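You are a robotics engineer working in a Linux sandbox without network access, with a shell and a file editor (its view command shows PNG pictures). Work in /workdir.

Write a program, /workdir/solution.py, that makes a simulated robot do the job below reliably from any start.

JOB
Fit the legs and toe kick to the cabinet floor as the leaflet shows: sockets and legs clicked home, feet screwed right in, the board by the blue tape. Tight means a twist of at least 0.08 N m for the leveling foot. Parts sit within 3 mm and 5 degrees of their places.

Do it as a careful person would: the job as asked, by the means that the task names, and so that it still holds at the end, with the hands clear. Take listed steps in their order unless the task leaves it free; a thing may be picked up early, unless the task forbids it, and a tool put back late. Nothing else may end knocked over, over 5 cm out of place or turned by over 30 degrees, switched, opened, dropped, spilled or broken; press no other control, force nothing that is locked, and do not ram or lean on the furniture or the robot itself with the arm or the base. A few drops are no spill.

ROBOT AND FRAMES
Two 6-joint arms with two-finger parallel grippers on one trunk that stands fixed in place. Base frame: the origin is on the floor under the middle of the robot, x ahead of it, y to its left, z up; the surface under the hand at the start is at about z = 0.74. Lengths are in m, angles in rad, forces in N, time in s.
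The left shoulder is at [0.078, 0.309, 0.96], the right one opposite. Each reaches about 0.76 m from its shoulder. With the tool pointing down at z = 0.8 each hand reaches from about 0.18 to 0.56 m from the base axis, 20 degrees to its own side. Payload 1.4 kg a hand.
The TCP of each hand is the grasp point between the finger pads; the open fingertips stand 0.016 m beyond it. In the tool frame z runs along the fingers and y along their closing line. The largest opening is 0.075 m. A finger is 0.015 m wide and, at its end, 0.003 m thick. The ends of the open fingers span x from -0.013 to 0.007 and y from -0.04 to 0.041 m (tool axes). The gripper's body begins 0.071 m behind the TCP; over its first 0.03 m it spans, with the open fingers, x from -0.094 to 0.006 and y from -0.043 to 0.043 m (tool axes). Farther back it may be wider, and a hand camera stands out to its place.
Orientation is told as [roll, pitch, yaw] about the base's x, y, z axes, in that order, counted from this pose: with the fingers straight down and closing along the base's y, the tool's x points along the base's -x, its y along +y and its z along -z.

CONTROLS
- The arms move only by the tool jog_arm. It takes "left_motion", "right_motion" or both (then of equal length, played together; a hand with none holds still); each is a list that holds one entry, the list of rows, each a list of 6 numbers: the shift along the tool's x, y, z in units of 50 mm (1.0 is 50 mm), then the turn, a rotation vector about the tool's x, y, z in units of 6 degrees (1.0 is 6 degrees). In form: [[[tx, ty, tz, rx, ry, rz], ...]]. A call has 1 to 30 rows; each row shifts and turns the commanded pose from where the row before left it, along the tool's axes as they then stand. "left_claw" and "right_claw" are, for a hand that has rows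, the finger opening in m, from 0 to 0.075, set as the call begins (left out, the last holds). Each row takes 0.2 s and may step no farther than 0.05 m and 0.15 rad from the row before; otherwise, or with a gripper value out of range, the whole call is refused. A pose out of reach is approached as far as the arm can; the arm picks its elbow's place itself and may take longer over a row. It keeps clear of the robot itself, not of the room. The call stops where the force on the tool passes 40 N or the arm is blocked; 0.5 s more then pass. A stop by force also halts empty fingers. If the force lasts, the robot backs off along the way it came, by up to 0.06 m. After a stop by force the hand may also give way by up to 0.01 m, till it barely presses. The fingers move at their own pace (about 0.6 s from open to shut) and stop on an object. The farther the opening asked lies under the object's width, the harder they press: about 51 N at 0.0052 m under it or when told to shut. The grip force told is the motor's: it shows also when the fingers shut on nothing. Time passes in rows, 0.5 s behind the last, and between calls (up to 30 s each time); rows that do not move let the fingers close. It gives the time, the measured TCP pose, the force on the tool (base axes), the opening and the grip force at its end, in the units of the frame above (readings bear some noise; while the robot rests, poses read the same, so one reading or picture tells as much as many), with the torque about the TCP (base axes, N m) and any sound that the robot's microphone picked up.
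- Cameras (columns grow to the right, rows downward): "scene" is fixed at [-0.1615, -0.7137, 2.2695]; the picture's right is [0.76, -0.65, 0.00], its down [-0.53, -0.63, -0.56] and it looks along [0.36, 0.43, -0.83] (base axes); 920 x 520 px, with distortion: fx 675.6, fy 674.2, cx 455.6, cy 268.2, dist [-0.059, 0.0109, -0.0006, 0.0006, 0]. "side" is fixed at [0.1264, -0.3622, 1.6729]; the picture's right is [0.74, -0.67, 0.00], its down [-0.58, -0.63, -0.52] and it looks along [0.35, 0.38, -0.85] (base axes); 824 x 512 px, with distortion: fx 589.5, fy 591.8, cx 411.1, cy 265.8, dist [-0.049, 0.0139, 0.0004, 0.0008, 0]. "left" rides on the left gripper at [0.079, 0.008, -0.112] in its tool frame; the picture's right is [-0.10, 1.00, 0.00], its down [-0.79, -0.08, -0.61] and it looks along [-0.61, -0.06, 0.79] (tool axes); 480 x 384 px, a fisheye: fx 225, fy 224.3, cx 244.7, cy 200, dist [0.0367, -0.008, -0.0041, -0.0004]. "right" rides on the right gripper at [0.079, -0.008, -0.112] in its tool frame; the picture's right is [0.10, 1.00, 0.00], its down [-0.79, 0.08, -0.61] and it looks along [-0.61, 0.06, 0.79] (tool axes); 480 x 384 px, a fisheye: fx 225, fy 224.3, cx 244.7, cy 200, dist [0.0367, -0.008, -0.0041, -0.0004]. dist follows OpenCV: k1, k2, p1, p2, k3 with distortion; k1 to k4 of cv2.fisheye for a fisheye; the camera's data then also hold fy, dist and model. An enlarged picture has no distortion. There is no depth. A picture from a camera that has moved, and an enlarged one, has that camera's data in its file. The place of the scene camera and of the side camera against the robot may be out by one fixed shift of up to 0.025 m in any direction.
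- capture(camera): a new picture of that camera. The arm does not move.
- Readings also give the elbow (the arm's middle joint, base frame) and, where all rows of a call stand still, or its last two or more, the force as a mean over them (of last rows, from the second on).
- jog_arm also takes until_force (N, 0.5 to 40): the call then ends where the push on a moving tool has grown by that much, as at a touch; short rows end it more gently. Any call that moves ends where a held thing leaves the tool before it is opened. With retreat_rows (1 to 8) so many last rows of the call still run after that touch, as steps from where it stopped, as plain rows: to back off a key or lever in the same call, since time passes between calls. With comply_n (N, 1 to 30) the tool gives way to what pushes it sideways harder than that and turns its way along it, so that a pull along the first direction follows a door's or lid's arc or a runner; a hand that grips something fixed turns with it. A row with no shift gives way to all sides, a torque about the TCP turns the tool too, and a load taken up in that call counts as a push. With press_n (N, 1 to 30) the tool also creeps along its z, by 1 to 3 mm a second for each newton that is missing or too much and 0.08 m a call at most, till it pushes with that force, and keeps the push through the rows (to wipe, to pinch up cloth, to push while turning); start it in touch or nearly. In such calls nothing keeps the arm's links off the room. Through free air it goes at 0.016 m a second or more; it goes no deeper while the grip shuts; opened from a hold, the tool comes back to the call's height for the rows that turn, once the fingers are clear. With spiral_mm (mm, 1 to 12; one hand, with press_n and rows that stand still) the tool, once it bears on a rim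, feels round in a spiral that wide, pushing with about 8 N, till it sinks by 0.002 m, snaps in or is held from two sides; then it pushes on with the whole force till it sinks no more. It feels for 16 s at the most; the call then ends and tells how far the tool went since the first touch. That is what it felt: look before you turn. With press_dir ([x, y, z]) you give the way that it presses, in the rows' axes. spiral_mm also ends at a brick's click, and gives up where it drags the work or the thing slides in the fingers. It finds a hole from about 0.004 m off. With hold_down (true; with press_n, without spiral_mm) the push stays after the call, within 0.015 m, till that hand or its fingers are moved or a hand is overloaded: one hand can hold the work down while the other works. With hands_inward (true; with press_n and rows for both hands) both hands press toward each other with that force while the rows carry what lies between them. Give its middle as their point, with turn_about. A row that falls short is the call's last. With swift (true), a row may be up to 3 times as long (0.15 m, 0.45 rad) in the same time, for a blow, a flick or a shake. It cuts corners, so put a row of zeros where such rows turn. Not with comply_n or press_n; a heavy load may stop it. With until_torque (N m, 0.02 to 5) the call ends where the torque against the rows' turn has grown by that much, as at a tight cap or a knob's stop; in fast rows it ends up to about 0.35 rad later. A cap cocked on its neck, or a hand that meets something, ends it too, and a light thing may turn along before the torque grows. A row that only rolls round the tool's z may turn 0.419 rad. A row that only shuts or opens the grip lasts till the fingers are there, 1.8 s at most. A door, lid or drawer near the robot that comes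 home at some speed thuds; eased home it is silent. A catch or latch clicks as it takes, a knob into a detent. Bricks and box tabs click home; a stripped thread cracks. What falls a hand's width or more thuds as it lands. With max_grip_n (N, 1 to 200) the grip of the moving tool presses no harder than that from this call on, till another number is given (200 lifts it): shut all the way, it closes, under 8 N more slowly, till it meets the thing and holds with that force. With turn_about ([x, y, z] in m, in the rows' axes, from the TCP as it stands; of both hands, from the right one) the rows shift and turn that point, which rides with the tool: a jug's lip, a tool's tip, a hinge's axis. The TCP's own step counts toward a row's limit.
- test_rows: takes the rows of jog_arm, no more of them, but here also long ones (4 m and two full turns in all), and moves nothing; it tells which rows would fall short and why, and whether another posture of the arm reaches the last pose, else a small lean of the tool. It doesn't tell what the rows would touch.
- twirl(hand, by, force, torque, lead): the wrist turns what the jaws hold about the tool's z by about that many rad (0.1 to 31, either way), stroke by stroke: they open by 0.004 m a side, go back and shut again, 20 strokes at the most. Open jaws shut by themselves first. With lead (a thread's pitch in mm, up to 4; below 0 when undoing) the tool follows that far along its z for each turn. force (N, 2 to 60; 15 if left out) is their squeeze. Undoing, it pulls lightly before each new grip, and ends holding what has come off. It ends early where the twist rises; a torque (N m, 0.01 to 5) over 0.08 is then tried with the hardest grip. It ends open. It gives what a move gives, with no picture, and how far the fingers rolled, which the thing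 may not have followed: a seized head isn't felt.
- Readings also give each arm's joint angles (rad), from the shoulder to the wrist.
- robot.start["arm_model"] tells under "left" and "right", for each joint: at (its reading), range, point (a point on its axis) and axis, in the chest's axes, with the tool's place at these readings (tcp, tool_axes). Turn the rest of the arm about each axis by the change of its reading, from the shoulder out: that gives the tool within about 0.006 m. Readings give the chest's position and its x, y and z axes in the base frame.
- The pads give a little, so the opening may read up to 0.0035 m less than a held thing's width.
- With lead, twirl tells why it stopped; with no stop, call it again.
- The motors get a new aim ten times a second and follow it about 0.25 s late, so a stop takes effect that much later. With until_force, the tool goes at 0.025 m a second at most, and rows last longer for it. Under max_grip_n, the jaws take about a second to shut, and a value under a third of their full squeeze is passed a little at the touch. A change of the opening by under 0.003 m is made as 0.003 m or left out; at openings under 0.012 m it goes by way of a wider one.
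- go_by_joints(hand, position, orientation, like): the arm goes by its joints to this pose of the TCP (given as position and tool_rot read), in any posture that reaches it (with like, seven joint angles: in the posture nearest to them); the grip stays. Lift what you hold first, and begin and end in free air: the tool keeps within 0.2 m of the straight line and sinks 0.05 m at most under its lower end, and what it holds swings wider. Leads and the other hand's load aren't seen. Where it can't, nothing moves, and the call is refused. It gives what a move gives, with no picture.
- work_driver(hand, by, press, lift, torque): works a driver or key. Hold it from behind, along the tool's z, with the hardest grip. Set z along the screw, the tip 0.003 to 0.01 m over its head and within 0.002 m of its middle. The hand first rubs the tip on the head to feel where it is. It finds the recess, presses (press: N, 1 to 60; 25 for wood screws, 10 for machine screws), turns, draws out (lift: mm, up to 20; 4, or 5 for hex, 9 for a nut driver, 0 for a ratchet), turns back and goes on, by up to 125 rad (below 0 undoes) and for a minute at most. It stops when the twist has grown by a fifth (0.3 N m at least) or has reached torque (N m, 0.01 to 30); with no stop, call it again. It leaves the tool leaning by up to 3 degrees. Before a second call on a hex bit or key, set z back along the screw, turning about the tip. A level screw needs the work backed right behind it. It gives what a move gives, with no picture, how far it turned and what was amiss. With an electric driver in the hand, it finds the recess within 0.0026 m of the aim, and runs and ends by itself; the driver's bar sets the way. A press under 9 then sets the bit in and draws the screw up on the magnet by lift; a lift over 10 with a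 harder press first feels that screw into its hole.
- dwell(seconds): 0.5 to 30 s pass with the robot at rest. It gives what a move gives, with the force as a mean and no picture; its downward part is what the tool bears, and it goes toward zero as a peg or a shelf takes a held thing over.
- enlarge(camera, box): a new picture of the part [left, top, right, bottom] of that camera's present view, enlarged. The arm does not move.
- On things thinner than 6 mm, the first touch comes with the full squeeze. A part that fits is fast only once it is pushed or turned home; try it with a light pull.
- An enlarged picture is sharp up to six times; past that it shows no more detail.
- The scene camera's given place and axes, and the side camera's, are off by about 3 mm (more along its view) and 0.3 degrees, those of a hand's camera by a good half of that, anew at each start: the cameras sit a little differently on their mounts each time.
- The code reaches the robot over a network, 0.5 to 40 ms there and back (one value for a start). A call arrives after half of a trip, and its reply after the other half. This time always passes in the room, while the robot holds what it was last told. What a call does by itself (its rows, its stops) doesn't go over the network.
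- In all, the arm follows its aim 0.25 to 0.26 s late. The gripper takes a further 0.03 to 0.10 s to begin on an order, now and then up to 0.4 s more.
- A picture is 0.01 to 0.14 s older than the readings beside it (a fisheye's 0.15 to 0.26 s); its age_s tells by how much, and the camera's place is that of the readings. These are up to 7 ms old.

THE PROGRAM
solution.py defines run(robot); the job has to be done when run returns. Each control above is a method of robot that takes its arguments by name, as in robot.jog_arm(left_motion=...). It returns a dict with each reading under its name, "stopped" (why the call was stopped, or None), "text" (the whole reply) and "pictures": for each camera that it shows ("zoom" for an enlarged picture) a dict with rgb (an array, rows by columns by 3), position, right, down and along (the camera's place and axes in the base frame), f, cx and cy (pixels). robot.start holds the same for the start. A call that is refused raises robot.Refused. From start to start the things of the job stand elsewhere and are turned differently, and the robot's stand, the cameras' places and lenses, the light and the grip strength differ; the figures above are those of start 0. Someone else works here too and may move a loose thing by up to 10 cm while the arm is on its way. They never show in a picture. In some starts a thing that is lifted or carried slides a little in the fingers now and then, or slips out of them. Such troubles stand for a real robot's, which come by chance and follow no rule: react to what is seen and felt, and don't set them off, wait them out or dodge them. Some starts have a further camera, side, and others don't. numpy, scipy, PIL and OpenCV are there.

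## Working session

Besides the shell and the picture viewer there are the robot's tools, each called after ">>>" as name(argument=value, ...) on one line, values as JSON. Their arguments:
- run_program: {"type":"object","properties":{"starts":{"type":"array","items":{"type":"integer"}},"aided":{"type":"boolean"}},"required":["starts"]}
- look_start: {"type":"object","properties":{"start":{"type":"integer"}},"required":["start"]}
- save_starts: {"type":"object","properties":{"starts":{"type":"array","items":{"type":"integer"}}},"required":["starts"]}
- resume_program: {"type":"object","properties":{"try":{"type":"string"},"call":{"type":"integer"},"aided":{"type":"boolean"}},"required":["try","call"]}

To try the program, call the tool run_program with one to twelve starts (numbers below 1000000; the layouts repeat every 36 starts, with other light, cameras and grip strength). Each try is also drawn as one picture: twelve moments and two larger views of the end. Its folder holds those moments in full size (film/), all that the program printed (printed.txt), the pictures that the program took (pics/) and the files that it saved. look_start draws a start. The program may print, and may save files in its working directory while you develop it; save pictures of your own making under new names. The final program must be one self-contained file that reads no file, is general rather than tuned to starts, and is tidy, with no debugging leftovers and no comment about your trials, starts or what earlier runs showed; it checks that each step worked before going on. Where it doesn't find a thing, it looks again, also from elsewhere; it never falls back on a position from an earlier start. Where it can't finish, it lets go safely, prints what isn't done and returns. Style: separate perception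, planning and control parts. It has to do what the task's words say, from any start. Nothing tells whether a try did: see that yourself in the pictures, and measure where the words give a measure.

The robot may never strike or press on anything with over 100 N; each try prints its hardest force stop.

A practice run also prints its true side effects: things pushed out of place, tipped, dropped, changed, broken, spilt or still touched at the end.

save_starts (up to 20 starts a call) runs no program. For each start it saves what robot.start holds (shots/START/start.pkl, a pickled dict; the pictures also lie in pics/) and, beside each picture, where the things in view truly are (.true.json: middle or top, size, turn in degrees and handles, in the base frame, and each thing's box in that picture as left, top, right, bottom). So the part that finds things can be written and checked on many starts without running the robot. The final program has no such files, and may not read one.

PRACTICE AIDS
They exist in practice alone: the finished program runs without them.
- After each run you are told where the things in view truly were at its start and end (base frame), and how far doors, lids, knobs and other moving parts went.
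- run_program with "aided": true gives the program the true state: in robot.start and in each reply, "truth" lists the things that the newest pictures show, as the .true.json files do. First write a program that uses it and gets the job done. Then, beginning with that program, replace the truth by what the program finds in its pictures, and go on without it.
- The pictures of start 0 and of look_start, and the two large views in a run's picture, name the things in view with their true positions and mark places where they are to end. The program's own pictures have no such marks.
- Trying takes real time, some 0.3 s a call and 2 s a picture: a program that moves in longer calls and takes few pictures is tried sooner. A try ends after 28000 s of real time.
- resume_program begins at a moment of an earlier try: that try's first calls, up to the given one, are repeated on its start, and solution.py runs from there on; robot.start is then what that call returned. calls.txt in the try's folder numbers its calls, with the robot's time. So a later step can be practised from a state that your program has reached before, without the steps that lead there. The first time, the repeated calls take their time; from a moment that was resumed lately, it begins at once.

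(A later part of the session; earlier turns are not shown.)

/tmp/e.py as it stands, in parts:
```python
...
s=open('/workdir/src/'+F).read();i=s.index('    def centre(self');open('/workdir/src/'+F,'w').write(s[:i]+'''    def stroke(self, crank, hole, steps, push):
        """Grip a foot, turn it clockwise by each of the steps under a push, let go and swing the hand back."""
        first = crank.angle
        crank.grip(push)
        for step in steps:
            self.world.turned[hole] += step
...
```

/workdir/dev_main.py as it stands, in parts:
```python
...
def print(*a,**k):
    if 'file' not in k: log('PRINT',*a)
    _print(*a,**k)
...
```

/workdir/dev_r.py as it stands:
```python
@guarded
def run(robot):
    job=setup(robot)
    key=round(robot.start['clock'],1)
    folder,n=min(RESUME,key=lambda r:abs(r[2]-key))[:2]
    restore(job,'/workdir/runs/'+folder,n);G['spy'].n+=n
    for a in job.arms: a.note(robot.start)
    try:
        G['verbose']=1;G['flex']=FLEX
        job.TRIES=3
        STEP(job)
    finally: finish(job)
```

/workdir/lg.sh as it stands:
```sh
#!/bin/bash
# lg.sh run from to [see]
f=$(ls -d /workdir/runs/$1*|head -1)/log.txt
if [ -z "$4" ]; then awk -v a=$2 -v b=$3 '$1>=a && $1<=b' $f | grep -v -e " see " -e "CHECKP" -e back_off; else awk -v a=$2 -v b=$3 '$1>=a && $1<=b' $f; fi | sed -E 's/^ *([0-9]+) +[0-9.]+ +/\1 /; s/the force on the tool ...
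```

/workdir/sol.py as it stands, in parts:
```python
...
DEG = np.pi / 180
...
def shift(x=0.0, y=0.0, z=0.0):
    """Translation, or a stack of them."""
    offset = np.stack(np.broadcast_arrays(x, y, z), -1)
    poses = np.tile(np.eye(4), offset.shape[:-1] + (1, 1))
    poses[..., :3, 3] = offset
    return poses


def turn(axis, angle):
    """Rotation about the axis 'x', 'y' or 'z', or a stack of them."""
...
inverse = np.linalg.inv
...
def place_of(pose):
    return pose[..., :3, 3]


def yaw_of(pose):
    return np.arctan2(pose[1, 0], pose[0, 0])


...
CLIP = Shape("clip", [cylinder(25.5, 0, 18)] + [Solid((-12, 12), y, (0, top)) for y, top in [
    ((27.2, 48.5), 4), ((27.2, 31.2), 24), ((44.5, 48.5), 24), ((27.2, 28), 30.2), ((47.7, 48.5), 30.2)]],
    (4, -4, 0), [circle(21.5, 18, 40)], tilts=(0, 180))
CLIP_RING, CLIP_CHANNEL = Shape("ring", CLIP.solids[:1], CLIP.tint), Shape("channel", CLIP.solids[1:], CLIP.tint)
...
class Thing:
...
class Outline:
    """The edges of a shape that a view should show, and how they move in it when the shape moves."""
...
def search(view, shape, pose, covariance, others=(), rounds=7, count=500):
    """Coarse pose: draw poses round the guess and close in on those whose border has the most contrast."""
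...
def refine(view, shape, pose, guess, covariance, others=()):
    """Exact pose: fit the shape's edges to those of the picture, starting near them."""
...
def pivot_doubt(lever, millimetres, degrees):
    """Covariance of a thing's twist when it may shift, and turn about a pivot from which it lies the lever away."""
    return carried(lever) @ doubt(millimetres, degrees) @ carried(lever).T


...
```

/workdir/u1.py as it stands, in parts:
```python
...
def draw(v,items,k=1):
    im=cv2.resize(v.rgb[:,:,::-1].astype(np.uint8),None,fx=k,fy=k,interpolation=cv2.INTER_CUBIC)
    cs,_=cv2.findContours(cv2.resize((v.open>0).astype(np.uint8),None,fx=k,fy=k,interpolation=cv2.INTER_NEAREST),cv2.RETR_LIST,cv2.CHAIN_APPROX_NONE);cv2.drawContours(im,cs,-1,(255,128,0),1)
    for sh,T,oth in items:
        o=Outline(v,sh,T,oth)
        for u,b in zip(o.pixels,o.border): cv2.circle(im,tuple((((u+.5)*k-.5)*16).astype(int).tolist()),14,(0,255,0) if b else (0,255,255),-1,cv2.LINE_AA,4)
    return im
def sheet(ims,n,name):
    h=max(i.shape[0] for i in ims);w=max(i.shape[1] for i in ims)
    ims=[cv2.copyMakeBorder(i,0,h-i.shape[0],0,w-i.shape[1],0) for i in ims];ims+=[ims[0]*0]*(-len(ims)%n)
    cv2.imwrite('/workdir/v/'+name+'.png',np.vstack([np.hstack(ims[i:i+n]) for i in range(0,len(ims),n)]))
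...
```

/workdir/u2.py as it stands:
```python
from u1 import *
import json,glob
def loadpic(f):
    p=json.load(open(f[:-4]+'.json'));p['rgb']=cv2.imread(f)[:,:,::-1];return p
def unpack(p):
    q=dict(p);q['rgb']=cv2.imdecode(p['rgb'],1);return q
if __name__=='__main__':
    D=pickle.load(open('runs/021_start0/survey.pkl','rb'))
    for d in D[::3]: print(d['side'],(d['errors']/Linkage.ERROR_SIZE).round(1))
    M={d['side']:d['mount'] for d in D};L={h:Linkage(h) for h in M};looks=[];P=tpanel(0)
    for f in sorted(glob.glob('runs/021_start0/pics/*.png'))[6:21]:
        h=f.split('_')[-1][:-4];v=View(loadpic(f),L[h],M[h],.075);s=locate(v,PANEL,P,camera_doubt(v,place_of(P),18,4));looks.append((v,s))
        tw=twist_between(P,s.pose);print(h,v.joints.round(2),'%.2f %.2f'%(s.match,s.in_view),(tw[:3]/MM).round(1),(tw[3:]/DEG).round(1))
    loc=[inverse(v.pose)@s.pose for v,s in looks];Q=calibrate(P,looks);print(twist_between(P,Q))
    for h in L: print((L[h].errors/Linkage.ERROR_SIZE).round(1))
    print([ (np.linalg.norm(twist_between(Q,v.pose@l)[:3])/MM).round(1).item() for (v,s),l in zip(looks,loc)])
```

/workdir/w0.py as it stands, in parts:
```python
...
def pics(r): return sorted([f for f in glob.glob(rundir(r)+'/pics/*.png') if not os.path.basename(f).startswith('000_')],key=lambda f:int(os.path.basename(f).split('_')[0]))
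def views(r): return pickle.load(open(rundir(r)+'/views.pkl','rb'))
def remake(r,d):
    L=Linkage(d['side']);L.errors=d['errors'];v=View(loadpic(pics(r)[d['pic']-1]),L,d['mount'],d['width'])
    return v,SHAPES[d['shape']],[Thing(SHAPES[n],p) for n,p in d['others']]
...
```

>>> resume_program(try="027_start5", call=513, aided=true)

```text
start 5: the program ran to its end; ended at 1302 s after 468 calls; force stops 0; side effects: none; picture: runs/028_start5/film.png
truly, at the start (base frame, m): cabinet floor middle [0.465, 0.119, 0.749], turned -90.0 degrees; toe kick clip middle [0.606, -0.342, 0.755], turned -116.0 degrees; toe kick clip middle [0.698, -0.238, 0.755], turned 0.0 degrees; toe kick board middle [0.668, 0.12, 0.784], turned -90.0 degrees; leg socket middle [0.373, 0.388, 0.763], turned -90.0 degrees; cabinet leg middle [0.344, 0.498, 0.756], turned -155.0 degrees; leveling foot middle [0.368, -0.237, 0.759], turned -132.0 degrees; leg socket middle [0.458, 0.388, 0.763], turned -90.0 degrees; cabinet leg middle [0.426, 0.469, 0.756], turned 37.0 degrees; leveling foot middle [0.457, -0.148, 0.759], turned -90.0 degrees; leg socket middle [0.543, 0.388, 0.763], turned -90.0 degrees; cabinet leg middle [0.514, 0.489, 0.756], turned 7.0 degrees; leveling foot middle [0.495, -0.22, 0.759], turned -11.0 degrees; leg socket middle [0.628, 0.388, 0.763], turned -90.0 degrees; cabinet leg middle [0.617, 0.482, 0.756], turned 159.0 degrees; leveling foot middle [0.746, -0.122, 0.759], turned -82.0 degrees
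truly, at the end (base frame, m): cabinet floor middle [0.463, 0.118, 0.749], turned -91.0 degrees; toe kick clip middle [0.55, -0.037, 0.778], turned -83.0 degrees; toe kick clip middle [0.557, 0.272, 0.778], turned -88.0 degrees; toe kick board middle [0.668, 0.12, 0.784], turned -90.0 degrees; leg socket middle [0.545, 0.272, 0.767], turned -160.0 degrees; cabinet leg middle [0.538, -0.038, 0.803], turned 81.0 degrees; leveling foot middle [0.368, -0.237, 0.759], turned -132.0 degrees; leg socket middle [0.538, -0.038, 0.767], turned -134.0 degrees; cabinet leg middle [0.382, -0.035, 0.804], turned -25.0 degrees; leveling foot middle [0.457, -0.148, 0.759], turned -90.0 degrees; leg socket middle [0.382, -0.035, 0.767], turned -150.0 degrees; cabinet leg middle [0.389, 0.275, 0.804], turned 167.0 degrees; leveling foot middle [0.538, -0.038, 0.838], turned 7.0 degrees; leg socket middle [0.389, 0.275, 0.767], turned -109.0 degrees; cabinet leg middle [0.545, 0.272, 0.803], turned -111.0 degrees; leveling foot middle [0.746, -0.122, 0.759], turned -82.0 degrees
Setback: the clip does not come round to its place.
Setback: the clip does not come round to its place.
Setback: the clip does not come round to its place.
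t 1302 n 981 fitted 11
```

```bash
cd /workdir; ./lg.sh 028_start5 0 3000 | head -130
```

```text
515 screw right tape-side
518 foot_height > h 10.2 off[-0.9 1.7] T:c(-1 13 20 t1 y1) l(-1 2 46 t1 y168) s(-0 1 9 t1 y-48) f(-1 3 90 t1 y108)
521 foot_height > h 9.2 off[-0.8 2.0] T:c(-1 13 20 t1 y1) l(-1 2 46 t1 y168) s(-0 1 9 t1 y-48) f(-1 3 90 t1 y108)
521 close_in > [1.4 -0.2 0.4][-0.3 0.3 -0.2]
523 miss > @35 [1.5 1.3 4.5][0.1 -0.1 -0.9]
525 miss > @70 [-2.0 -1.8 -4.4][-0.4 0.9 -0.1]
527 miss > @105 [0.0 -1.0 1.1][-0.2 -0.3 -0.0]
529 miss > @0 [-0.2 -1.0 0.5][-0.4 0.5 -0.3]
531 miss > @35 [-0.7 -0.9 -2.1][-0.3 0.3 0.0]
533 miss > @70 [0.3 0.7 2.6][0.4 -0.1 -0.4]
535 miss > @105 [-0.2 1.3 -0.3][-0.1 -0.3 0.4]
537 miss > @0 [0.7 -0.3 -0.5][0.1 0.0 0.1]
538 grip > w 50.7
539 swing > @105 F[-3. -4. -0.] T[ 0.07 -0.06 0.05]
541 stroke > 105
543 foot_height > h 8.3 off[-0.6 0.8] T:c(-1 12 20 t1 y1) l(-1 1 46 t1 y168) s(-0 1 9 t1 y-48) f(-1 1 89 t1 y3)
543 miss > @0 [-1.1 -0.1 1.1][-0.1 -0.0 -0.4]
544 grip > w 49.6
545 swing > @105 F[-4. -4. 0.] T[ 0.04 -0.02 0.05]
547 stroke > 210
549 foot_height > h 7.4 off[-0.9 0.1] T:c(-1 12 20 t1 y1) l(-1 1 46 t1 y167) s(-0 1 9 t1 y-48) f(-1 1 88 t1 y-103)
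549 miss > @0 [-0.4 -0.4 1.0][-0.0 -0.2 -0.3]
550 grip > w 50.7
551 swing > @105 F[-4. -4. 0.] T[ 0.02 -0.01 0.08]
553 stroke > 315
555 foot_height > h 6.6 off[-0.6 0.8] T:c(-1 12 20 t1 y0) l(-1 1 45 t1 y167) s(-0 1 9 t1 y-48) f(-1 2 87 t1 y152)
555 miss > @0 [0.3 -0.8 2.1][0.1 -0.1 -0.1]
556 grip > w 50.0
557 swing > @105 F[-4. -4. 1.] T[0.04 0. 0.05]
559 stroke > 420
561 foot_height > h 5.8 off[-0.7 -0.6] T:c(-1 12 20 t1 y0) l(-1 1 45 t1 y167) s(-0 1 9 t1 y-48) f(-1 -0 86 t1 y47)
561 miss > @0 [-0.3 -1.4 0.8][0.1 0.3 -0.3]
562 grip > w 50.3
563 swing > @105 F[-4. -5. 0.] T[ 0.03 -0.01 0.09]
565 stroke > 525
567 foot_height > h 4.9 off[-0.4 -0.5] T:c(-1 12 20 t1 y0) l(-1 1 45 t1 y167) s(-0 1 9 t1 y-48) f(-1 1 85 t1 y-58)
567 miss > @0 [0.2 -1.2 1.6][0.3 -0.0 -0.3]
568 grip > w 50.0
569 swing > @105 F[2. 1. 1.] T[-0.01 -0.06 0.07]
571 stroke > 630
573 foot_height > h 4.1 off[-0.4 0.3] T:c(-1 12 20 t1 y0) l(-1 1 45 t1 y167) s(-0 1 9 t1 y-48) f(-1 1 84 t1 y-164)
573 miss > @0 [0.6 -1.1 2.2][0.2 -0.2 -0.4]
574 grip > w 50.3
575 swing > @105 F[-4. -5. 0.] T[ 0.04 -0.01 0.06]
577 stroke > 735
579 foot_height > h 3.2 off[-0.4 0.2] T:c(-1 12 20 t1 y0) l(-1 1 45 t1 y167) s(-0 1 9 t1 y-49) f(-1 1 83 t1 y90)
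579 miss > @0 [0.0 -1.2 0.8][0.1 0.1 -0.3]
580 grip > w 49.6
581 swing > @105 F[-3. -4. -0.] T[ 0.11 -0.07 0.06]
583 stroke > 840
585 foot_height > h 2.4 off[-0.3 -0.7] T:c(-1 12 20 t1 y0) l(-0 1 45 t1 y167) s(-0 1 9 t1 y-49) f(-1 1 83 t1 y-15)
585 miss > @0 [0.4 -1.2 0.1][0.1 0.2 -0.2]
586 grip > w 50.3
587 swing > @105 F[-3. -4. 0.] T[ 0.09 -0.06 0.06]
589 stroke > 945
591 foot_height > h 1.6 off[-0.4 -0.1] T:c(-1 12 20 t1 y0) l(-1 1 45 t1 y166) s(-0 1 9 t1 y-49) f(-1 1 82 t1 y-121)
591 miss > @0 [0.6 -1.5 1.3][0.0 0.1 0.1]
592 grip > w 50.0
593 swing > @90 F[-3. -4. -1.] T[ 0.04 -0.11 0.06]
595 stroke > 1035
597 foot_height > h 1.0 off[0.2 -0.4] T:c(0 12 20 t0 y-1) l(-0 1 45 t0 y166) s(-0 1 9 t0 y-49) f(-0 1 81 t0 y149)
597 miss > @0 [1.6 -1.7 0.6][0.1 0.1 -0.1]
597 tighten_with_clip right tape-side
601 post_watcher > [-128.0 41.4 261.8]
603 clip_turn > -0.7 @1035 T:c(0 12 20 t0 y-1) f(-0 1 81 t0 y149)
604 grip > w 50.0
606 clip_turn > -0.9 @1035 T:c(-1 12 20 t0 y-1) f(-1 1 81 t0 y149)
607 swing > @4 F[-2. -0. 11.] T[ 0.04 -0.06 0.03]
609 clip_turn > -0.9 @1039 T:c(-1 12 20 t0 y-1) f(-1 1 81 t0 y146)
610 swing > @7 F[2. -0. 13.] T[ 0.01 -0.02 0.11]
612 clip_turn > -0.9 @1042 T:c(-1 12 20 t0 y-1) f(-1 1 81 t0 y143)
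613 swing > @10 F[0. -1. 13.] T[-0.01 -0.04 0.07]
615 clip_turn > -0.9 @1046 T:c(-1 12 20 t0 y-1) f(-1 1 81 t0 y139)
616 swing > @14 F[3. 0. 12.] T[ 0.04 -0.03 0.06]
618 clip_turn > -0.9 @1049 T:c(-1 12 20 t0 y-1) f(-0 1 81 t0 y136)
619 swing > @18 F[2. -0. 12.] T[ 0.02 -0.03 0.06]
621 clip_turn > -0.9 @1053 T:c(0 12 20 t0 y-1) f(-0 1 81 t0 y132)
622 swing > @21 F[3. 1. 12.] T[ 0.05 -0.06 0.06]
624 clip_turn > -1.0 @1056 T:c(0 12 20 t0 y-1) f(-0 1 81 t0 y128)
625 swing > @24 F[3. 0. 12.] T[ 0.04 -0.05 0.07]
628 stroke > 1059
630 clip_turn > -1.0 @1059 T:c(0 12 20 t0 y-1) f(-0 1 81 t0 y125)
631 grip > w 50.0
633 clip_turn > -1.0 @1059 T:c(0 12 20 t0 y-1) f(-0 1 81 t0 y125)
634 swing > @4 F[2. 1. 14.] T[-0.09 -0.05 0.01]
636 clip_turn > -1.1 @1063 T:c(0 12 20 t0 y-1) f(-0 1 80 t0 y122)
637 swing > @7 F[3. 1. 13.] T[-0.08 0.04 0.05]
639 clip_turn > -1.1 @1066 T:c(0 12 20 t0 y-1) f(-0 1 80 t0 y118)
640 swing > @10 F[2. -0. 14.] T[-0.02 -0.07 0.06]
642 clip_turn > -1.2 @1070 T:c(0 12 20 t0 y-1) f(-0 1 80 t0 y115)
643 swing > @14 F[3. -0. 12.] T[ 0.03 -0.02 0.11]
645 clip_turn > -1.2 @1073 T:c(0 12 20 t0 y-1) f(-0 1 80 t0 y111)
646 swing > @18 F[4. -1. 11.] T[0.04 0.1 0.13]
648 clip_turn > -1.3 @1077 T:c(0 12 20 t0 y-1) f(-0 1 80 t0 y108)
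649 swing > @21 F[2. -1. 12.] T[ 0.08 -0.16 0.13]
651 clip_turn > -1.3 @1080 T:c(0 12 20 t0 y-1) f(-0 1 80 t0 y105)
652 swing > @24 F[0. -1. 12.] T[ 0.11 -0.07 0.14]
655 stroke > 1083
657 clip_turn > -1.5 @1083 T:c(0 12 20 t0 y-1) f(-0 1 80 t0 y101)
658 grip > w 50.0
660 clip_turn > -1.6 @1083 T:c(0 12 20 t0 y-1) f(-0 1 80 t0 y101)
661 swing > @4 F[-3. -0. 9.] T[ 0.04 -0.08 0.13]
663 clip_turn > -1.6 @1087 T:c(0 12 20 t0 y-1) f(-0 1 80 t0 y99)
664 swing > @7 F[4. -0. 12.] T[-0.06 -0.02 0.19]
666 clip_turn > -2.4 @1090 T:c(0 12 20 t0 y-2) f(-0 1 80 t0 y95)
667 swing > @8 F[4. 1. 10.] T[ 0.01 -0.06 0.17]
669 clip_turn > -2.5 @1092 T:c(0 12 20 t0 y-2) f(-0 1 80 t0 y94)
670 swing > @10 F[3. -0. 9.] T[ 0.14 -0.04 0.15]
672 clip_turn > -2.5 @1093 T:c(0 12 20 t0 y-2) f(-0 1 80 t0 y92)
673 swing > @12 F[5. 1. 10.] T[0.04 0.09 0.2 ]
675 clip_turn > -2.6 @1095 T:c(0 12 20 t0 y-2) f(-0 1 80 t0 y90)
676 swing > @13 F[4. 0. 9.] T[0.07 0.23 0.32]
678 clip_turn > -3.3 @1096 T:c(0 12 20 t0 y-3) f(-0 1 80 t0 y89)
679 swing > @15 F[1. -1. 11.] T[0.06 0.01 0.25]
681 clip_turn > -4.5 @1098 T:c(0 12 20 t0 y-4) f(-0 1 80 t0 y88)
684 stroke > 1098
686 clip_turn > -5.1 @1098 T:c(0 12 20 t0 y-5) f(-0 1 80 t0 y87)
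687 grip > w 49.6
689 clip_turn > -5.1 @1098 T:c(0 12 20 t0 y-5) f(-0 1 80 t0 y88)
690 swing > @24 F[2. 0. 11.] T[ 0.02 -0.17 0.23]
693 stroke > 1122
695 clip_turn > -22.9 @1122 T:c(3 11 20 t0 y-23) f(-0 1 80 t0 y69)
696 grip > w 49.3
698 clip_turn > -22.9 @1122 T:c(3 11 20 t0 y-23) f(-0 -0 80 t0 y69)
699 swing > @24 F[3. -1. 11.] T[ 0.05 -0.11 0.21]
702 stroke > 1146
704 clip_turn > -46.0 @1146 T:c(8 8 20 t0 y-46) f(-0 1 80 t0 y46)
705 grip > w 50.0
707 clip_turn > -46.1 @1146 T:c(8 8 20 t0 y-46) f(-0 -0 80 t0 y46)
708 swing > @24 F[2. -1. 12.] T[ 0.03 -0.02 0.24]
```

```bash
cd /workdir; ./lg.sh 028_start5 708 3000 | grep -v -e grip -e "swing" -e stroke | cut -c1-110 | awk 'NR%2==0 || /PRINT|post|screw/' | head -70
```

```text
716 clip_turn > None @1170 T:c(10 4 20 t0 y-69) f(-0 -0 80 t0 y23)
725 clip_turn > None @1194 T:c(12 -0 20 t0 y-91) f(1 1 80 t0 y0)
734 clip_turn > -113.7 @1218 T:c(11 -4 20 t0 y-113) f(1 -0 80 t0 y-23)
743 clip_turn > -136.8 @1242 T:c(8 -8 20 t0 y-137) f(1 -0 80 t0 y-46)
752 clip_turn > -159.6 @1266 T:c(3 -11 20 t0 y-160) f(-0 -0 80 t0 y-69)
761 clip_turn > 178.1 @1290 T:c(-1 -11 20 t0 y179) f(-0 -0 80 t0 y-91)
770 clip_turn > 158.5 @1314 T:c(-5 -10 20 t0 y158) f(-0 -0 80 t0 y-111)
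779 clip_turn > 135.4 @1338 T:c(-9 -8 20 t0 y135) f(-0 -0 80 t0 y-135)
788 clip_turn > 112.5 @1362 T:c(-11 -4 20 t0 y112) f(-0 -1 80 t0 y-158)
797 clip_turn > 91.6 @1386 T:c(-11 -0 20 t0 y91) f(-0 -1 80 t0 y-179)
806 clip_turn > 69.1 @1410 T:c(-10 4 20 t0 y69) f(-0 -1 80 t0 y159)
815 clip_turn > 46.0 @1434 T:c(-8 8 20 t0 y46) f(-0 -1 80 t0 y136)
824 clip_turn > 23.1 @1458 T:c(-5 11 20 t0 y23) f(-0 -0 80 t0 y112)
832 clip_turn > None @1474 T:c(-2 12 20 t0 y8) f(-0 -0 80 t0 y98)
836 post_watcher > [-133.8 43.7 261.5]
838 clip_turn > None @1474 T:c(-2 12 20 t0 y8) f(-0 -0 80 t0 y98)
842 post_watcher > [-132.4 43.4 261.6]
844 clip_turn > None @1474 T:c(-2 12 20 t0 y8) f(-0 -0 80 t0 y98)
848 post_watcher > [-132.4 43.5 261.5]
850 clip_turn > None @1474 T:c(-2 12 20 t0 y8) f(-0 -0 80 t0 y98)
854 post_watcher > [-132.6 43.6 261.4]
856 clip_turn > None @1474 T:c(-2 12 20 t0 y8) f(-0 -0 80 t0 y98)
856 PRINT Setback: the clip does not come round to its place.
861 check_panel
864 screw right tape-side
868 foot_height > h -0.6 off[0.1 0.5] T:c(-2 12 20 t0 y8) l(-0 -0 45 t0 y172) s(-0 -0 9 t0 y-43) f(-0 -0 80 t0
874 foot_height > h -0.0 off[0.4 0.4] T:c(-2 12 20 t0 y8) l(-0 -0 45 t0 y172) s(-0 -0 9 t0 y-43) f(-0 -0 80 t0
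876 miss > @40 [0.7 1.7 3.5][-0.2 -0.1 -0.7]
880 miss > @120 [-0.1 0.6 0.5][-0.3 -0.5 0.2]
884 miss > @40 [-0.6 0.2 -0.4][0.1 0.2 0.2]
888 miss > @120 [1.1 -0.1 0.4][-0.1 -0.6 -0.1]
890 tighten_with_clip right tape-side
894 post_watcher > [-127.4 40.9 261.3]
896 clip_turn > None @1474 T:c(-2 12 20 t0 y8) f(-0 -0 80 t0 y98)
900 post_watcher > [-130.5 39.1 261.2]
902 clip_turn > None @1474 T:c(-2 12 20 t0 y8) f(-0 -0 80 t0 y98)
906 post_watcher > [-130.5 39.1 261.1]
908 clip_turn > None @1474 T:c(-2 12 20 t0 y8) f(-0 -0 80 t0 y98)
912 post_watcher > [-130.6 39.0 261.0]
914 clip_turn > None @1474 T:c(-2 12 20 t0 y8) f(-0 -0 80 t0 y98)
918 post_watcher > [-130.7 39.0 260.8]
920 clip_turn > None @1474 T:c(-2 12 20 t0 y8) f(-0 -0 80 t0 y98)
920 PRINT Setback: the clip does not come round to its place.
925 check_panel
928 screw right tape-side
932 foot_height > h -0.5 off[0.2 0.5] T:c(-2 12 20 t0 y8) l(-0 -0 45 t0 y172) s(-0 -0 9 t0 y-43) f(-0 -0 80 t0
935 close_in > [0.5 1.6 0.1][-0.2 -0.4 -0.1]
939 miss > @80 [-1.5 -2.3 -2.0][-0.5 0.7 -0.0]
943 miss > @0 [-0.7 -1.3 -0.8][0.0 0.2 0.2]
947 miss > @80 [-0.1 -0.0 -1.1][0.1 -0.2 -0.2]
951 miss > @0 [0.8 -0.0 0.0][0.1 -0.0 -0.3]
955 post_watcher > [-128.1 42.1 262.1]
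961 post_watcher > [-131.1 39.6 260.8]
967 post_watcher > [-131.5 39.4 260.8]
973 post_watcher > [-131.6 39.3 260.8]
979 post_watcher > [-131.5 39.3 260.9]
981 PRINT Setback: the clip does not come round to its place.
```

```bash
cd /workdir; ./lg.sh 028_start5 822 846 1 | grep see; ./lg.sh 028_start5 600 604 1 | grep see
```

```text
823 see #148 panel m0.85 d0.85 v0.44 [-0.1 0.1 -0.0][-0.0 -0.0 0.0]
824 see #149 clip m0.79 d0.74 v0.88 [0.9 0.5 1.3][0.2 -0.3 -0.1]
826 see #150 panel m0.84 d0.84 v0.44 [0.1 -0.0 -0.1][0.0 0.0 -0.0]
831 see #152 panel m0.83 d0.83 v0.44 [-0.2 -0.1 0.1][-0.0 -0.0 -0.0]
837 see #155 panel m0.83 d0.83 v0.43 [0.9 1.3 0.8][-0.3 -0.1 0.1]
843 see #158 panel m0.83 d0.83 v0.43 [-0.0 -0.0 0.9][-0.3 -0.2 -0.0]
602 see #36 panel m0.84 d0.84 v0.43 [1.7 -3.3 0.7][-0.3 -0.1 -0.2]
603 see #37 clip m0.76 d0.69 v0.88 [0.2 -0.3 1.0][0.1 -0.3 0.1]
```

```bash
cd /workdir; ls runs/028_start5/pics | sed -n '1,6p'; ls runs/028_start5/pics | wc -l; python w0.py 028_start5 "[37,149,153,156]" 2 480
```

```text
1000_right.json
1000_right.png
1002_right.json
1002_right.png
1004_right.json
1004_right.png
448
```

View /workdir/v/a.png

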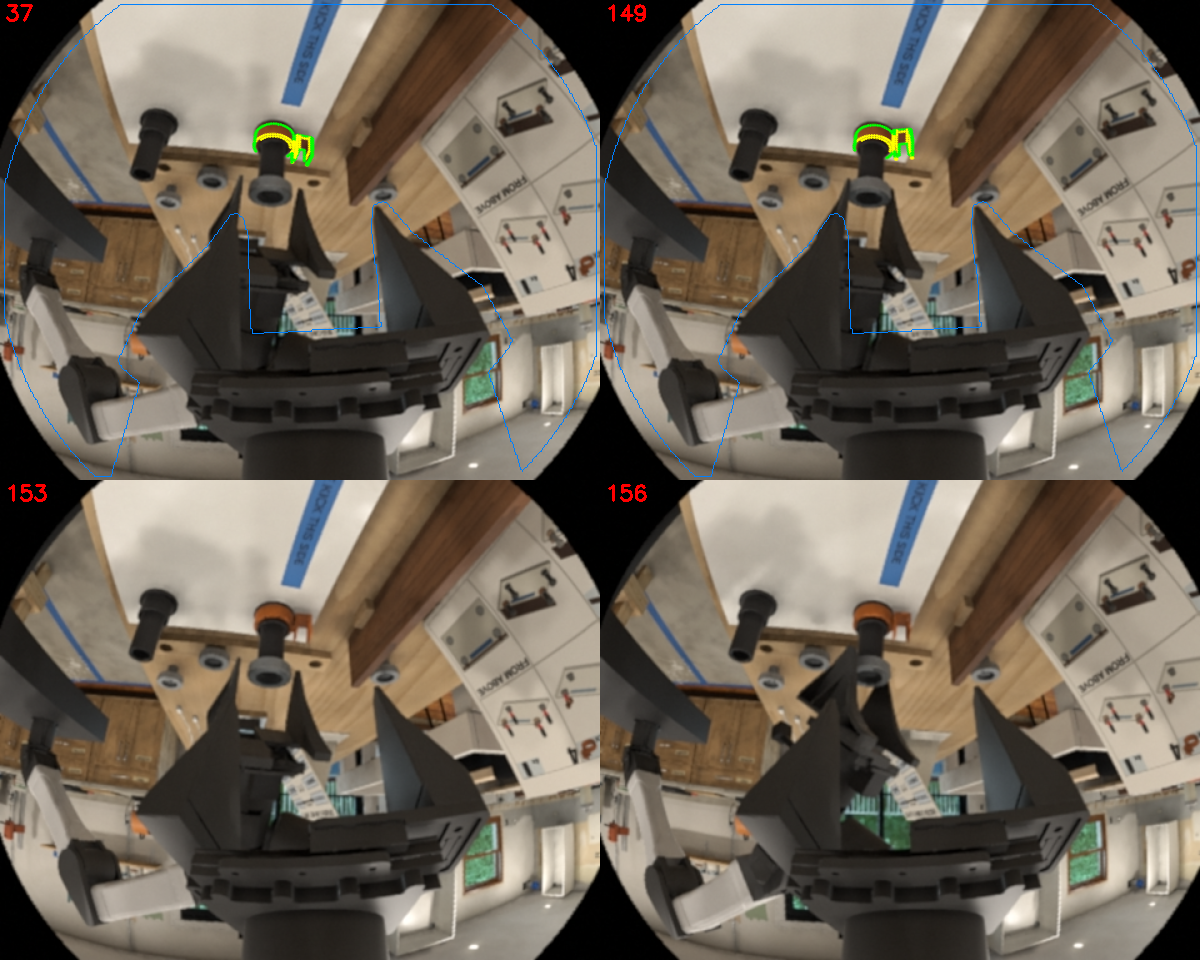

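```bash
cd /workdir; ls runs/028_start5/pics/*.png | sed 's/.*\///' | sort -n | head -8 | tr '\n' ' '; ls runs/028_start5/pics/*.png | sed 's/.*\///' | sort -n | tail -2; grep -c "capture\|enlarge" runs/028_start5/calls.txt; head -3 runs/028_start5/calls.txt; wc -l runs/028_start5/calls.txt; cat u2.py | head -40
```

```text
562_zoom.png 563_left.png 564_right.png 567_right.png 568_zoom.png 570_right.png 571_zoom.png 573_right.png 1042_left.png
1043_zoom.png
467
1 0.1 s capture
2 0.1 s capture
3 3.4 s jog_arm
981 runs/028_start5/calls.txt
from u1 import *
import json,glob
def loadpic(f):
    p=json.load(open(f[:-4]+'.json'));p['rgb']=cv2.imread(f)[:,:,::-1];return p
def unpack(p):
    q=dict(p);q['rgb']=cv2.imdecode(p['rgb'],1);return q
if __name__=='__main__':
    D=pickle.load(open('runs/021_start0/survey.pkl','rb'))
    for d in D[::3]: print(d['side'],(d['errors']/Linkage.ERROR_SIZE).round(1))
    M={d['side']:d['mount'] for d in D};L={h:Linkage(h) for h in M};looks=[];P=tpanel(0)
    for f in sorted(glob.glob('runs/021_start0/pics/*.png'))[6:21]:
        h=f.split('_')[-1][:-4];v=View(loadpic(f),L[h],M[h],.075);s=locate(v,PANEL,P,camera_doubt(v,place_of(P),18,4));looks.append((v,s))
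        tw=twist_between(P,s.pose);print(h,v.joints.round(2),'%.2f %.2f'%(s.match,s.in_view),(tw[:3]/MM).round(1),(tw[3:]/DEG).round(1))
    loc=[inverse(v.pose)@s.pose for v,s in looks];Q=calibrate(P,looks);print(twist_between(P,Q))
    for h in L: print((L[h].errors/Linkage.ERROR_SIZE).round(1))
    print([ (np.linalg.norm(twist_between(Q,v.pose@l)[:3])/MM).round(1).item() for (v,s),l in zip(looks,loc)])
```

```bash
cd /workdir; sed -i "s/G\['spy'\].n+=n/G['spy'].n+=n;G['pic0']=len(robot.start.get('pictures') or {})/" dev_r.py; cat > y2.py <<'E'
from w0 import *
r='028_start5';V=views(r);P=pics(r);ims=[]
def case(k):
    d=dict([d for d in V if d['pic']==k-1][0]);panel=d['pose'];d['pic']=k+1
    v,_,others=remake(r,d);home=panel@shift(.155,.078,.005)
    return v,home,[o for o in others if not(o.shape is CLIP and np.linalg.norm(o.middle-place_of(home))<.04)]
if __name__=='__main__':
  for k in (37,149,153,156):
    v,home,others=case(k);o2=[*others,Thing(CLIP_RING,home)];trials=[]
    for guess in home @ turn("z", np.arange(0, 360, 20) * DEG):
        unsure = pivot_doubt(guess[:3, :3] @ CLIP_CHANNEL.middle, 1.0, (0.3, 0.3, 8))
        pose, score = search(v, CLIP_CHANNEL, guess, unsure, o2, rounds=5, count=160)
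        trials.append(((score - 0.3) * np.count_nonzero(Outline(v, CLIP_CHANNEL, pose, o2).border), pose, unsure,score))
    _,pose,unsure,sc=max(trials,key=lambda t:t[0]);s=refine(v,CLIP_CHANNEL,pose,pose,unsure,o2)
    print(k,sc,yaw_of(inverse(home)@pose)/DEG,yaw_of(inverse(home)@s.pose)/DEG,s.match,s.detail,s.in_view)
    ims.append(draw(v,[(CLIP_CHANNEL,s.pose,o2)],480/v.size[1]))
  sheet(ims,2,'a')
E
OMP_NUM_THREADS=1 python y2.py
```

```text
37 0.6967432498931885 -1.6396601805791968 -0.8274786416150467 0.7692307692307693 0.6888888888888889 0.8823529411764706
149 0.7170968055725098 22.070732180727838 23.140525336302606 0.7606837606837606 0.680628272251309 0.8967136150234741
153 0.664947509765625 8.76346566828614 8.49509735645489 0.5633802816901409 0.5633802816901409 1.0
156 0.6533997058868408 8.508147375196918 8.393359537682327 0.5633802816901409 0.5633802816901409 1.0
```

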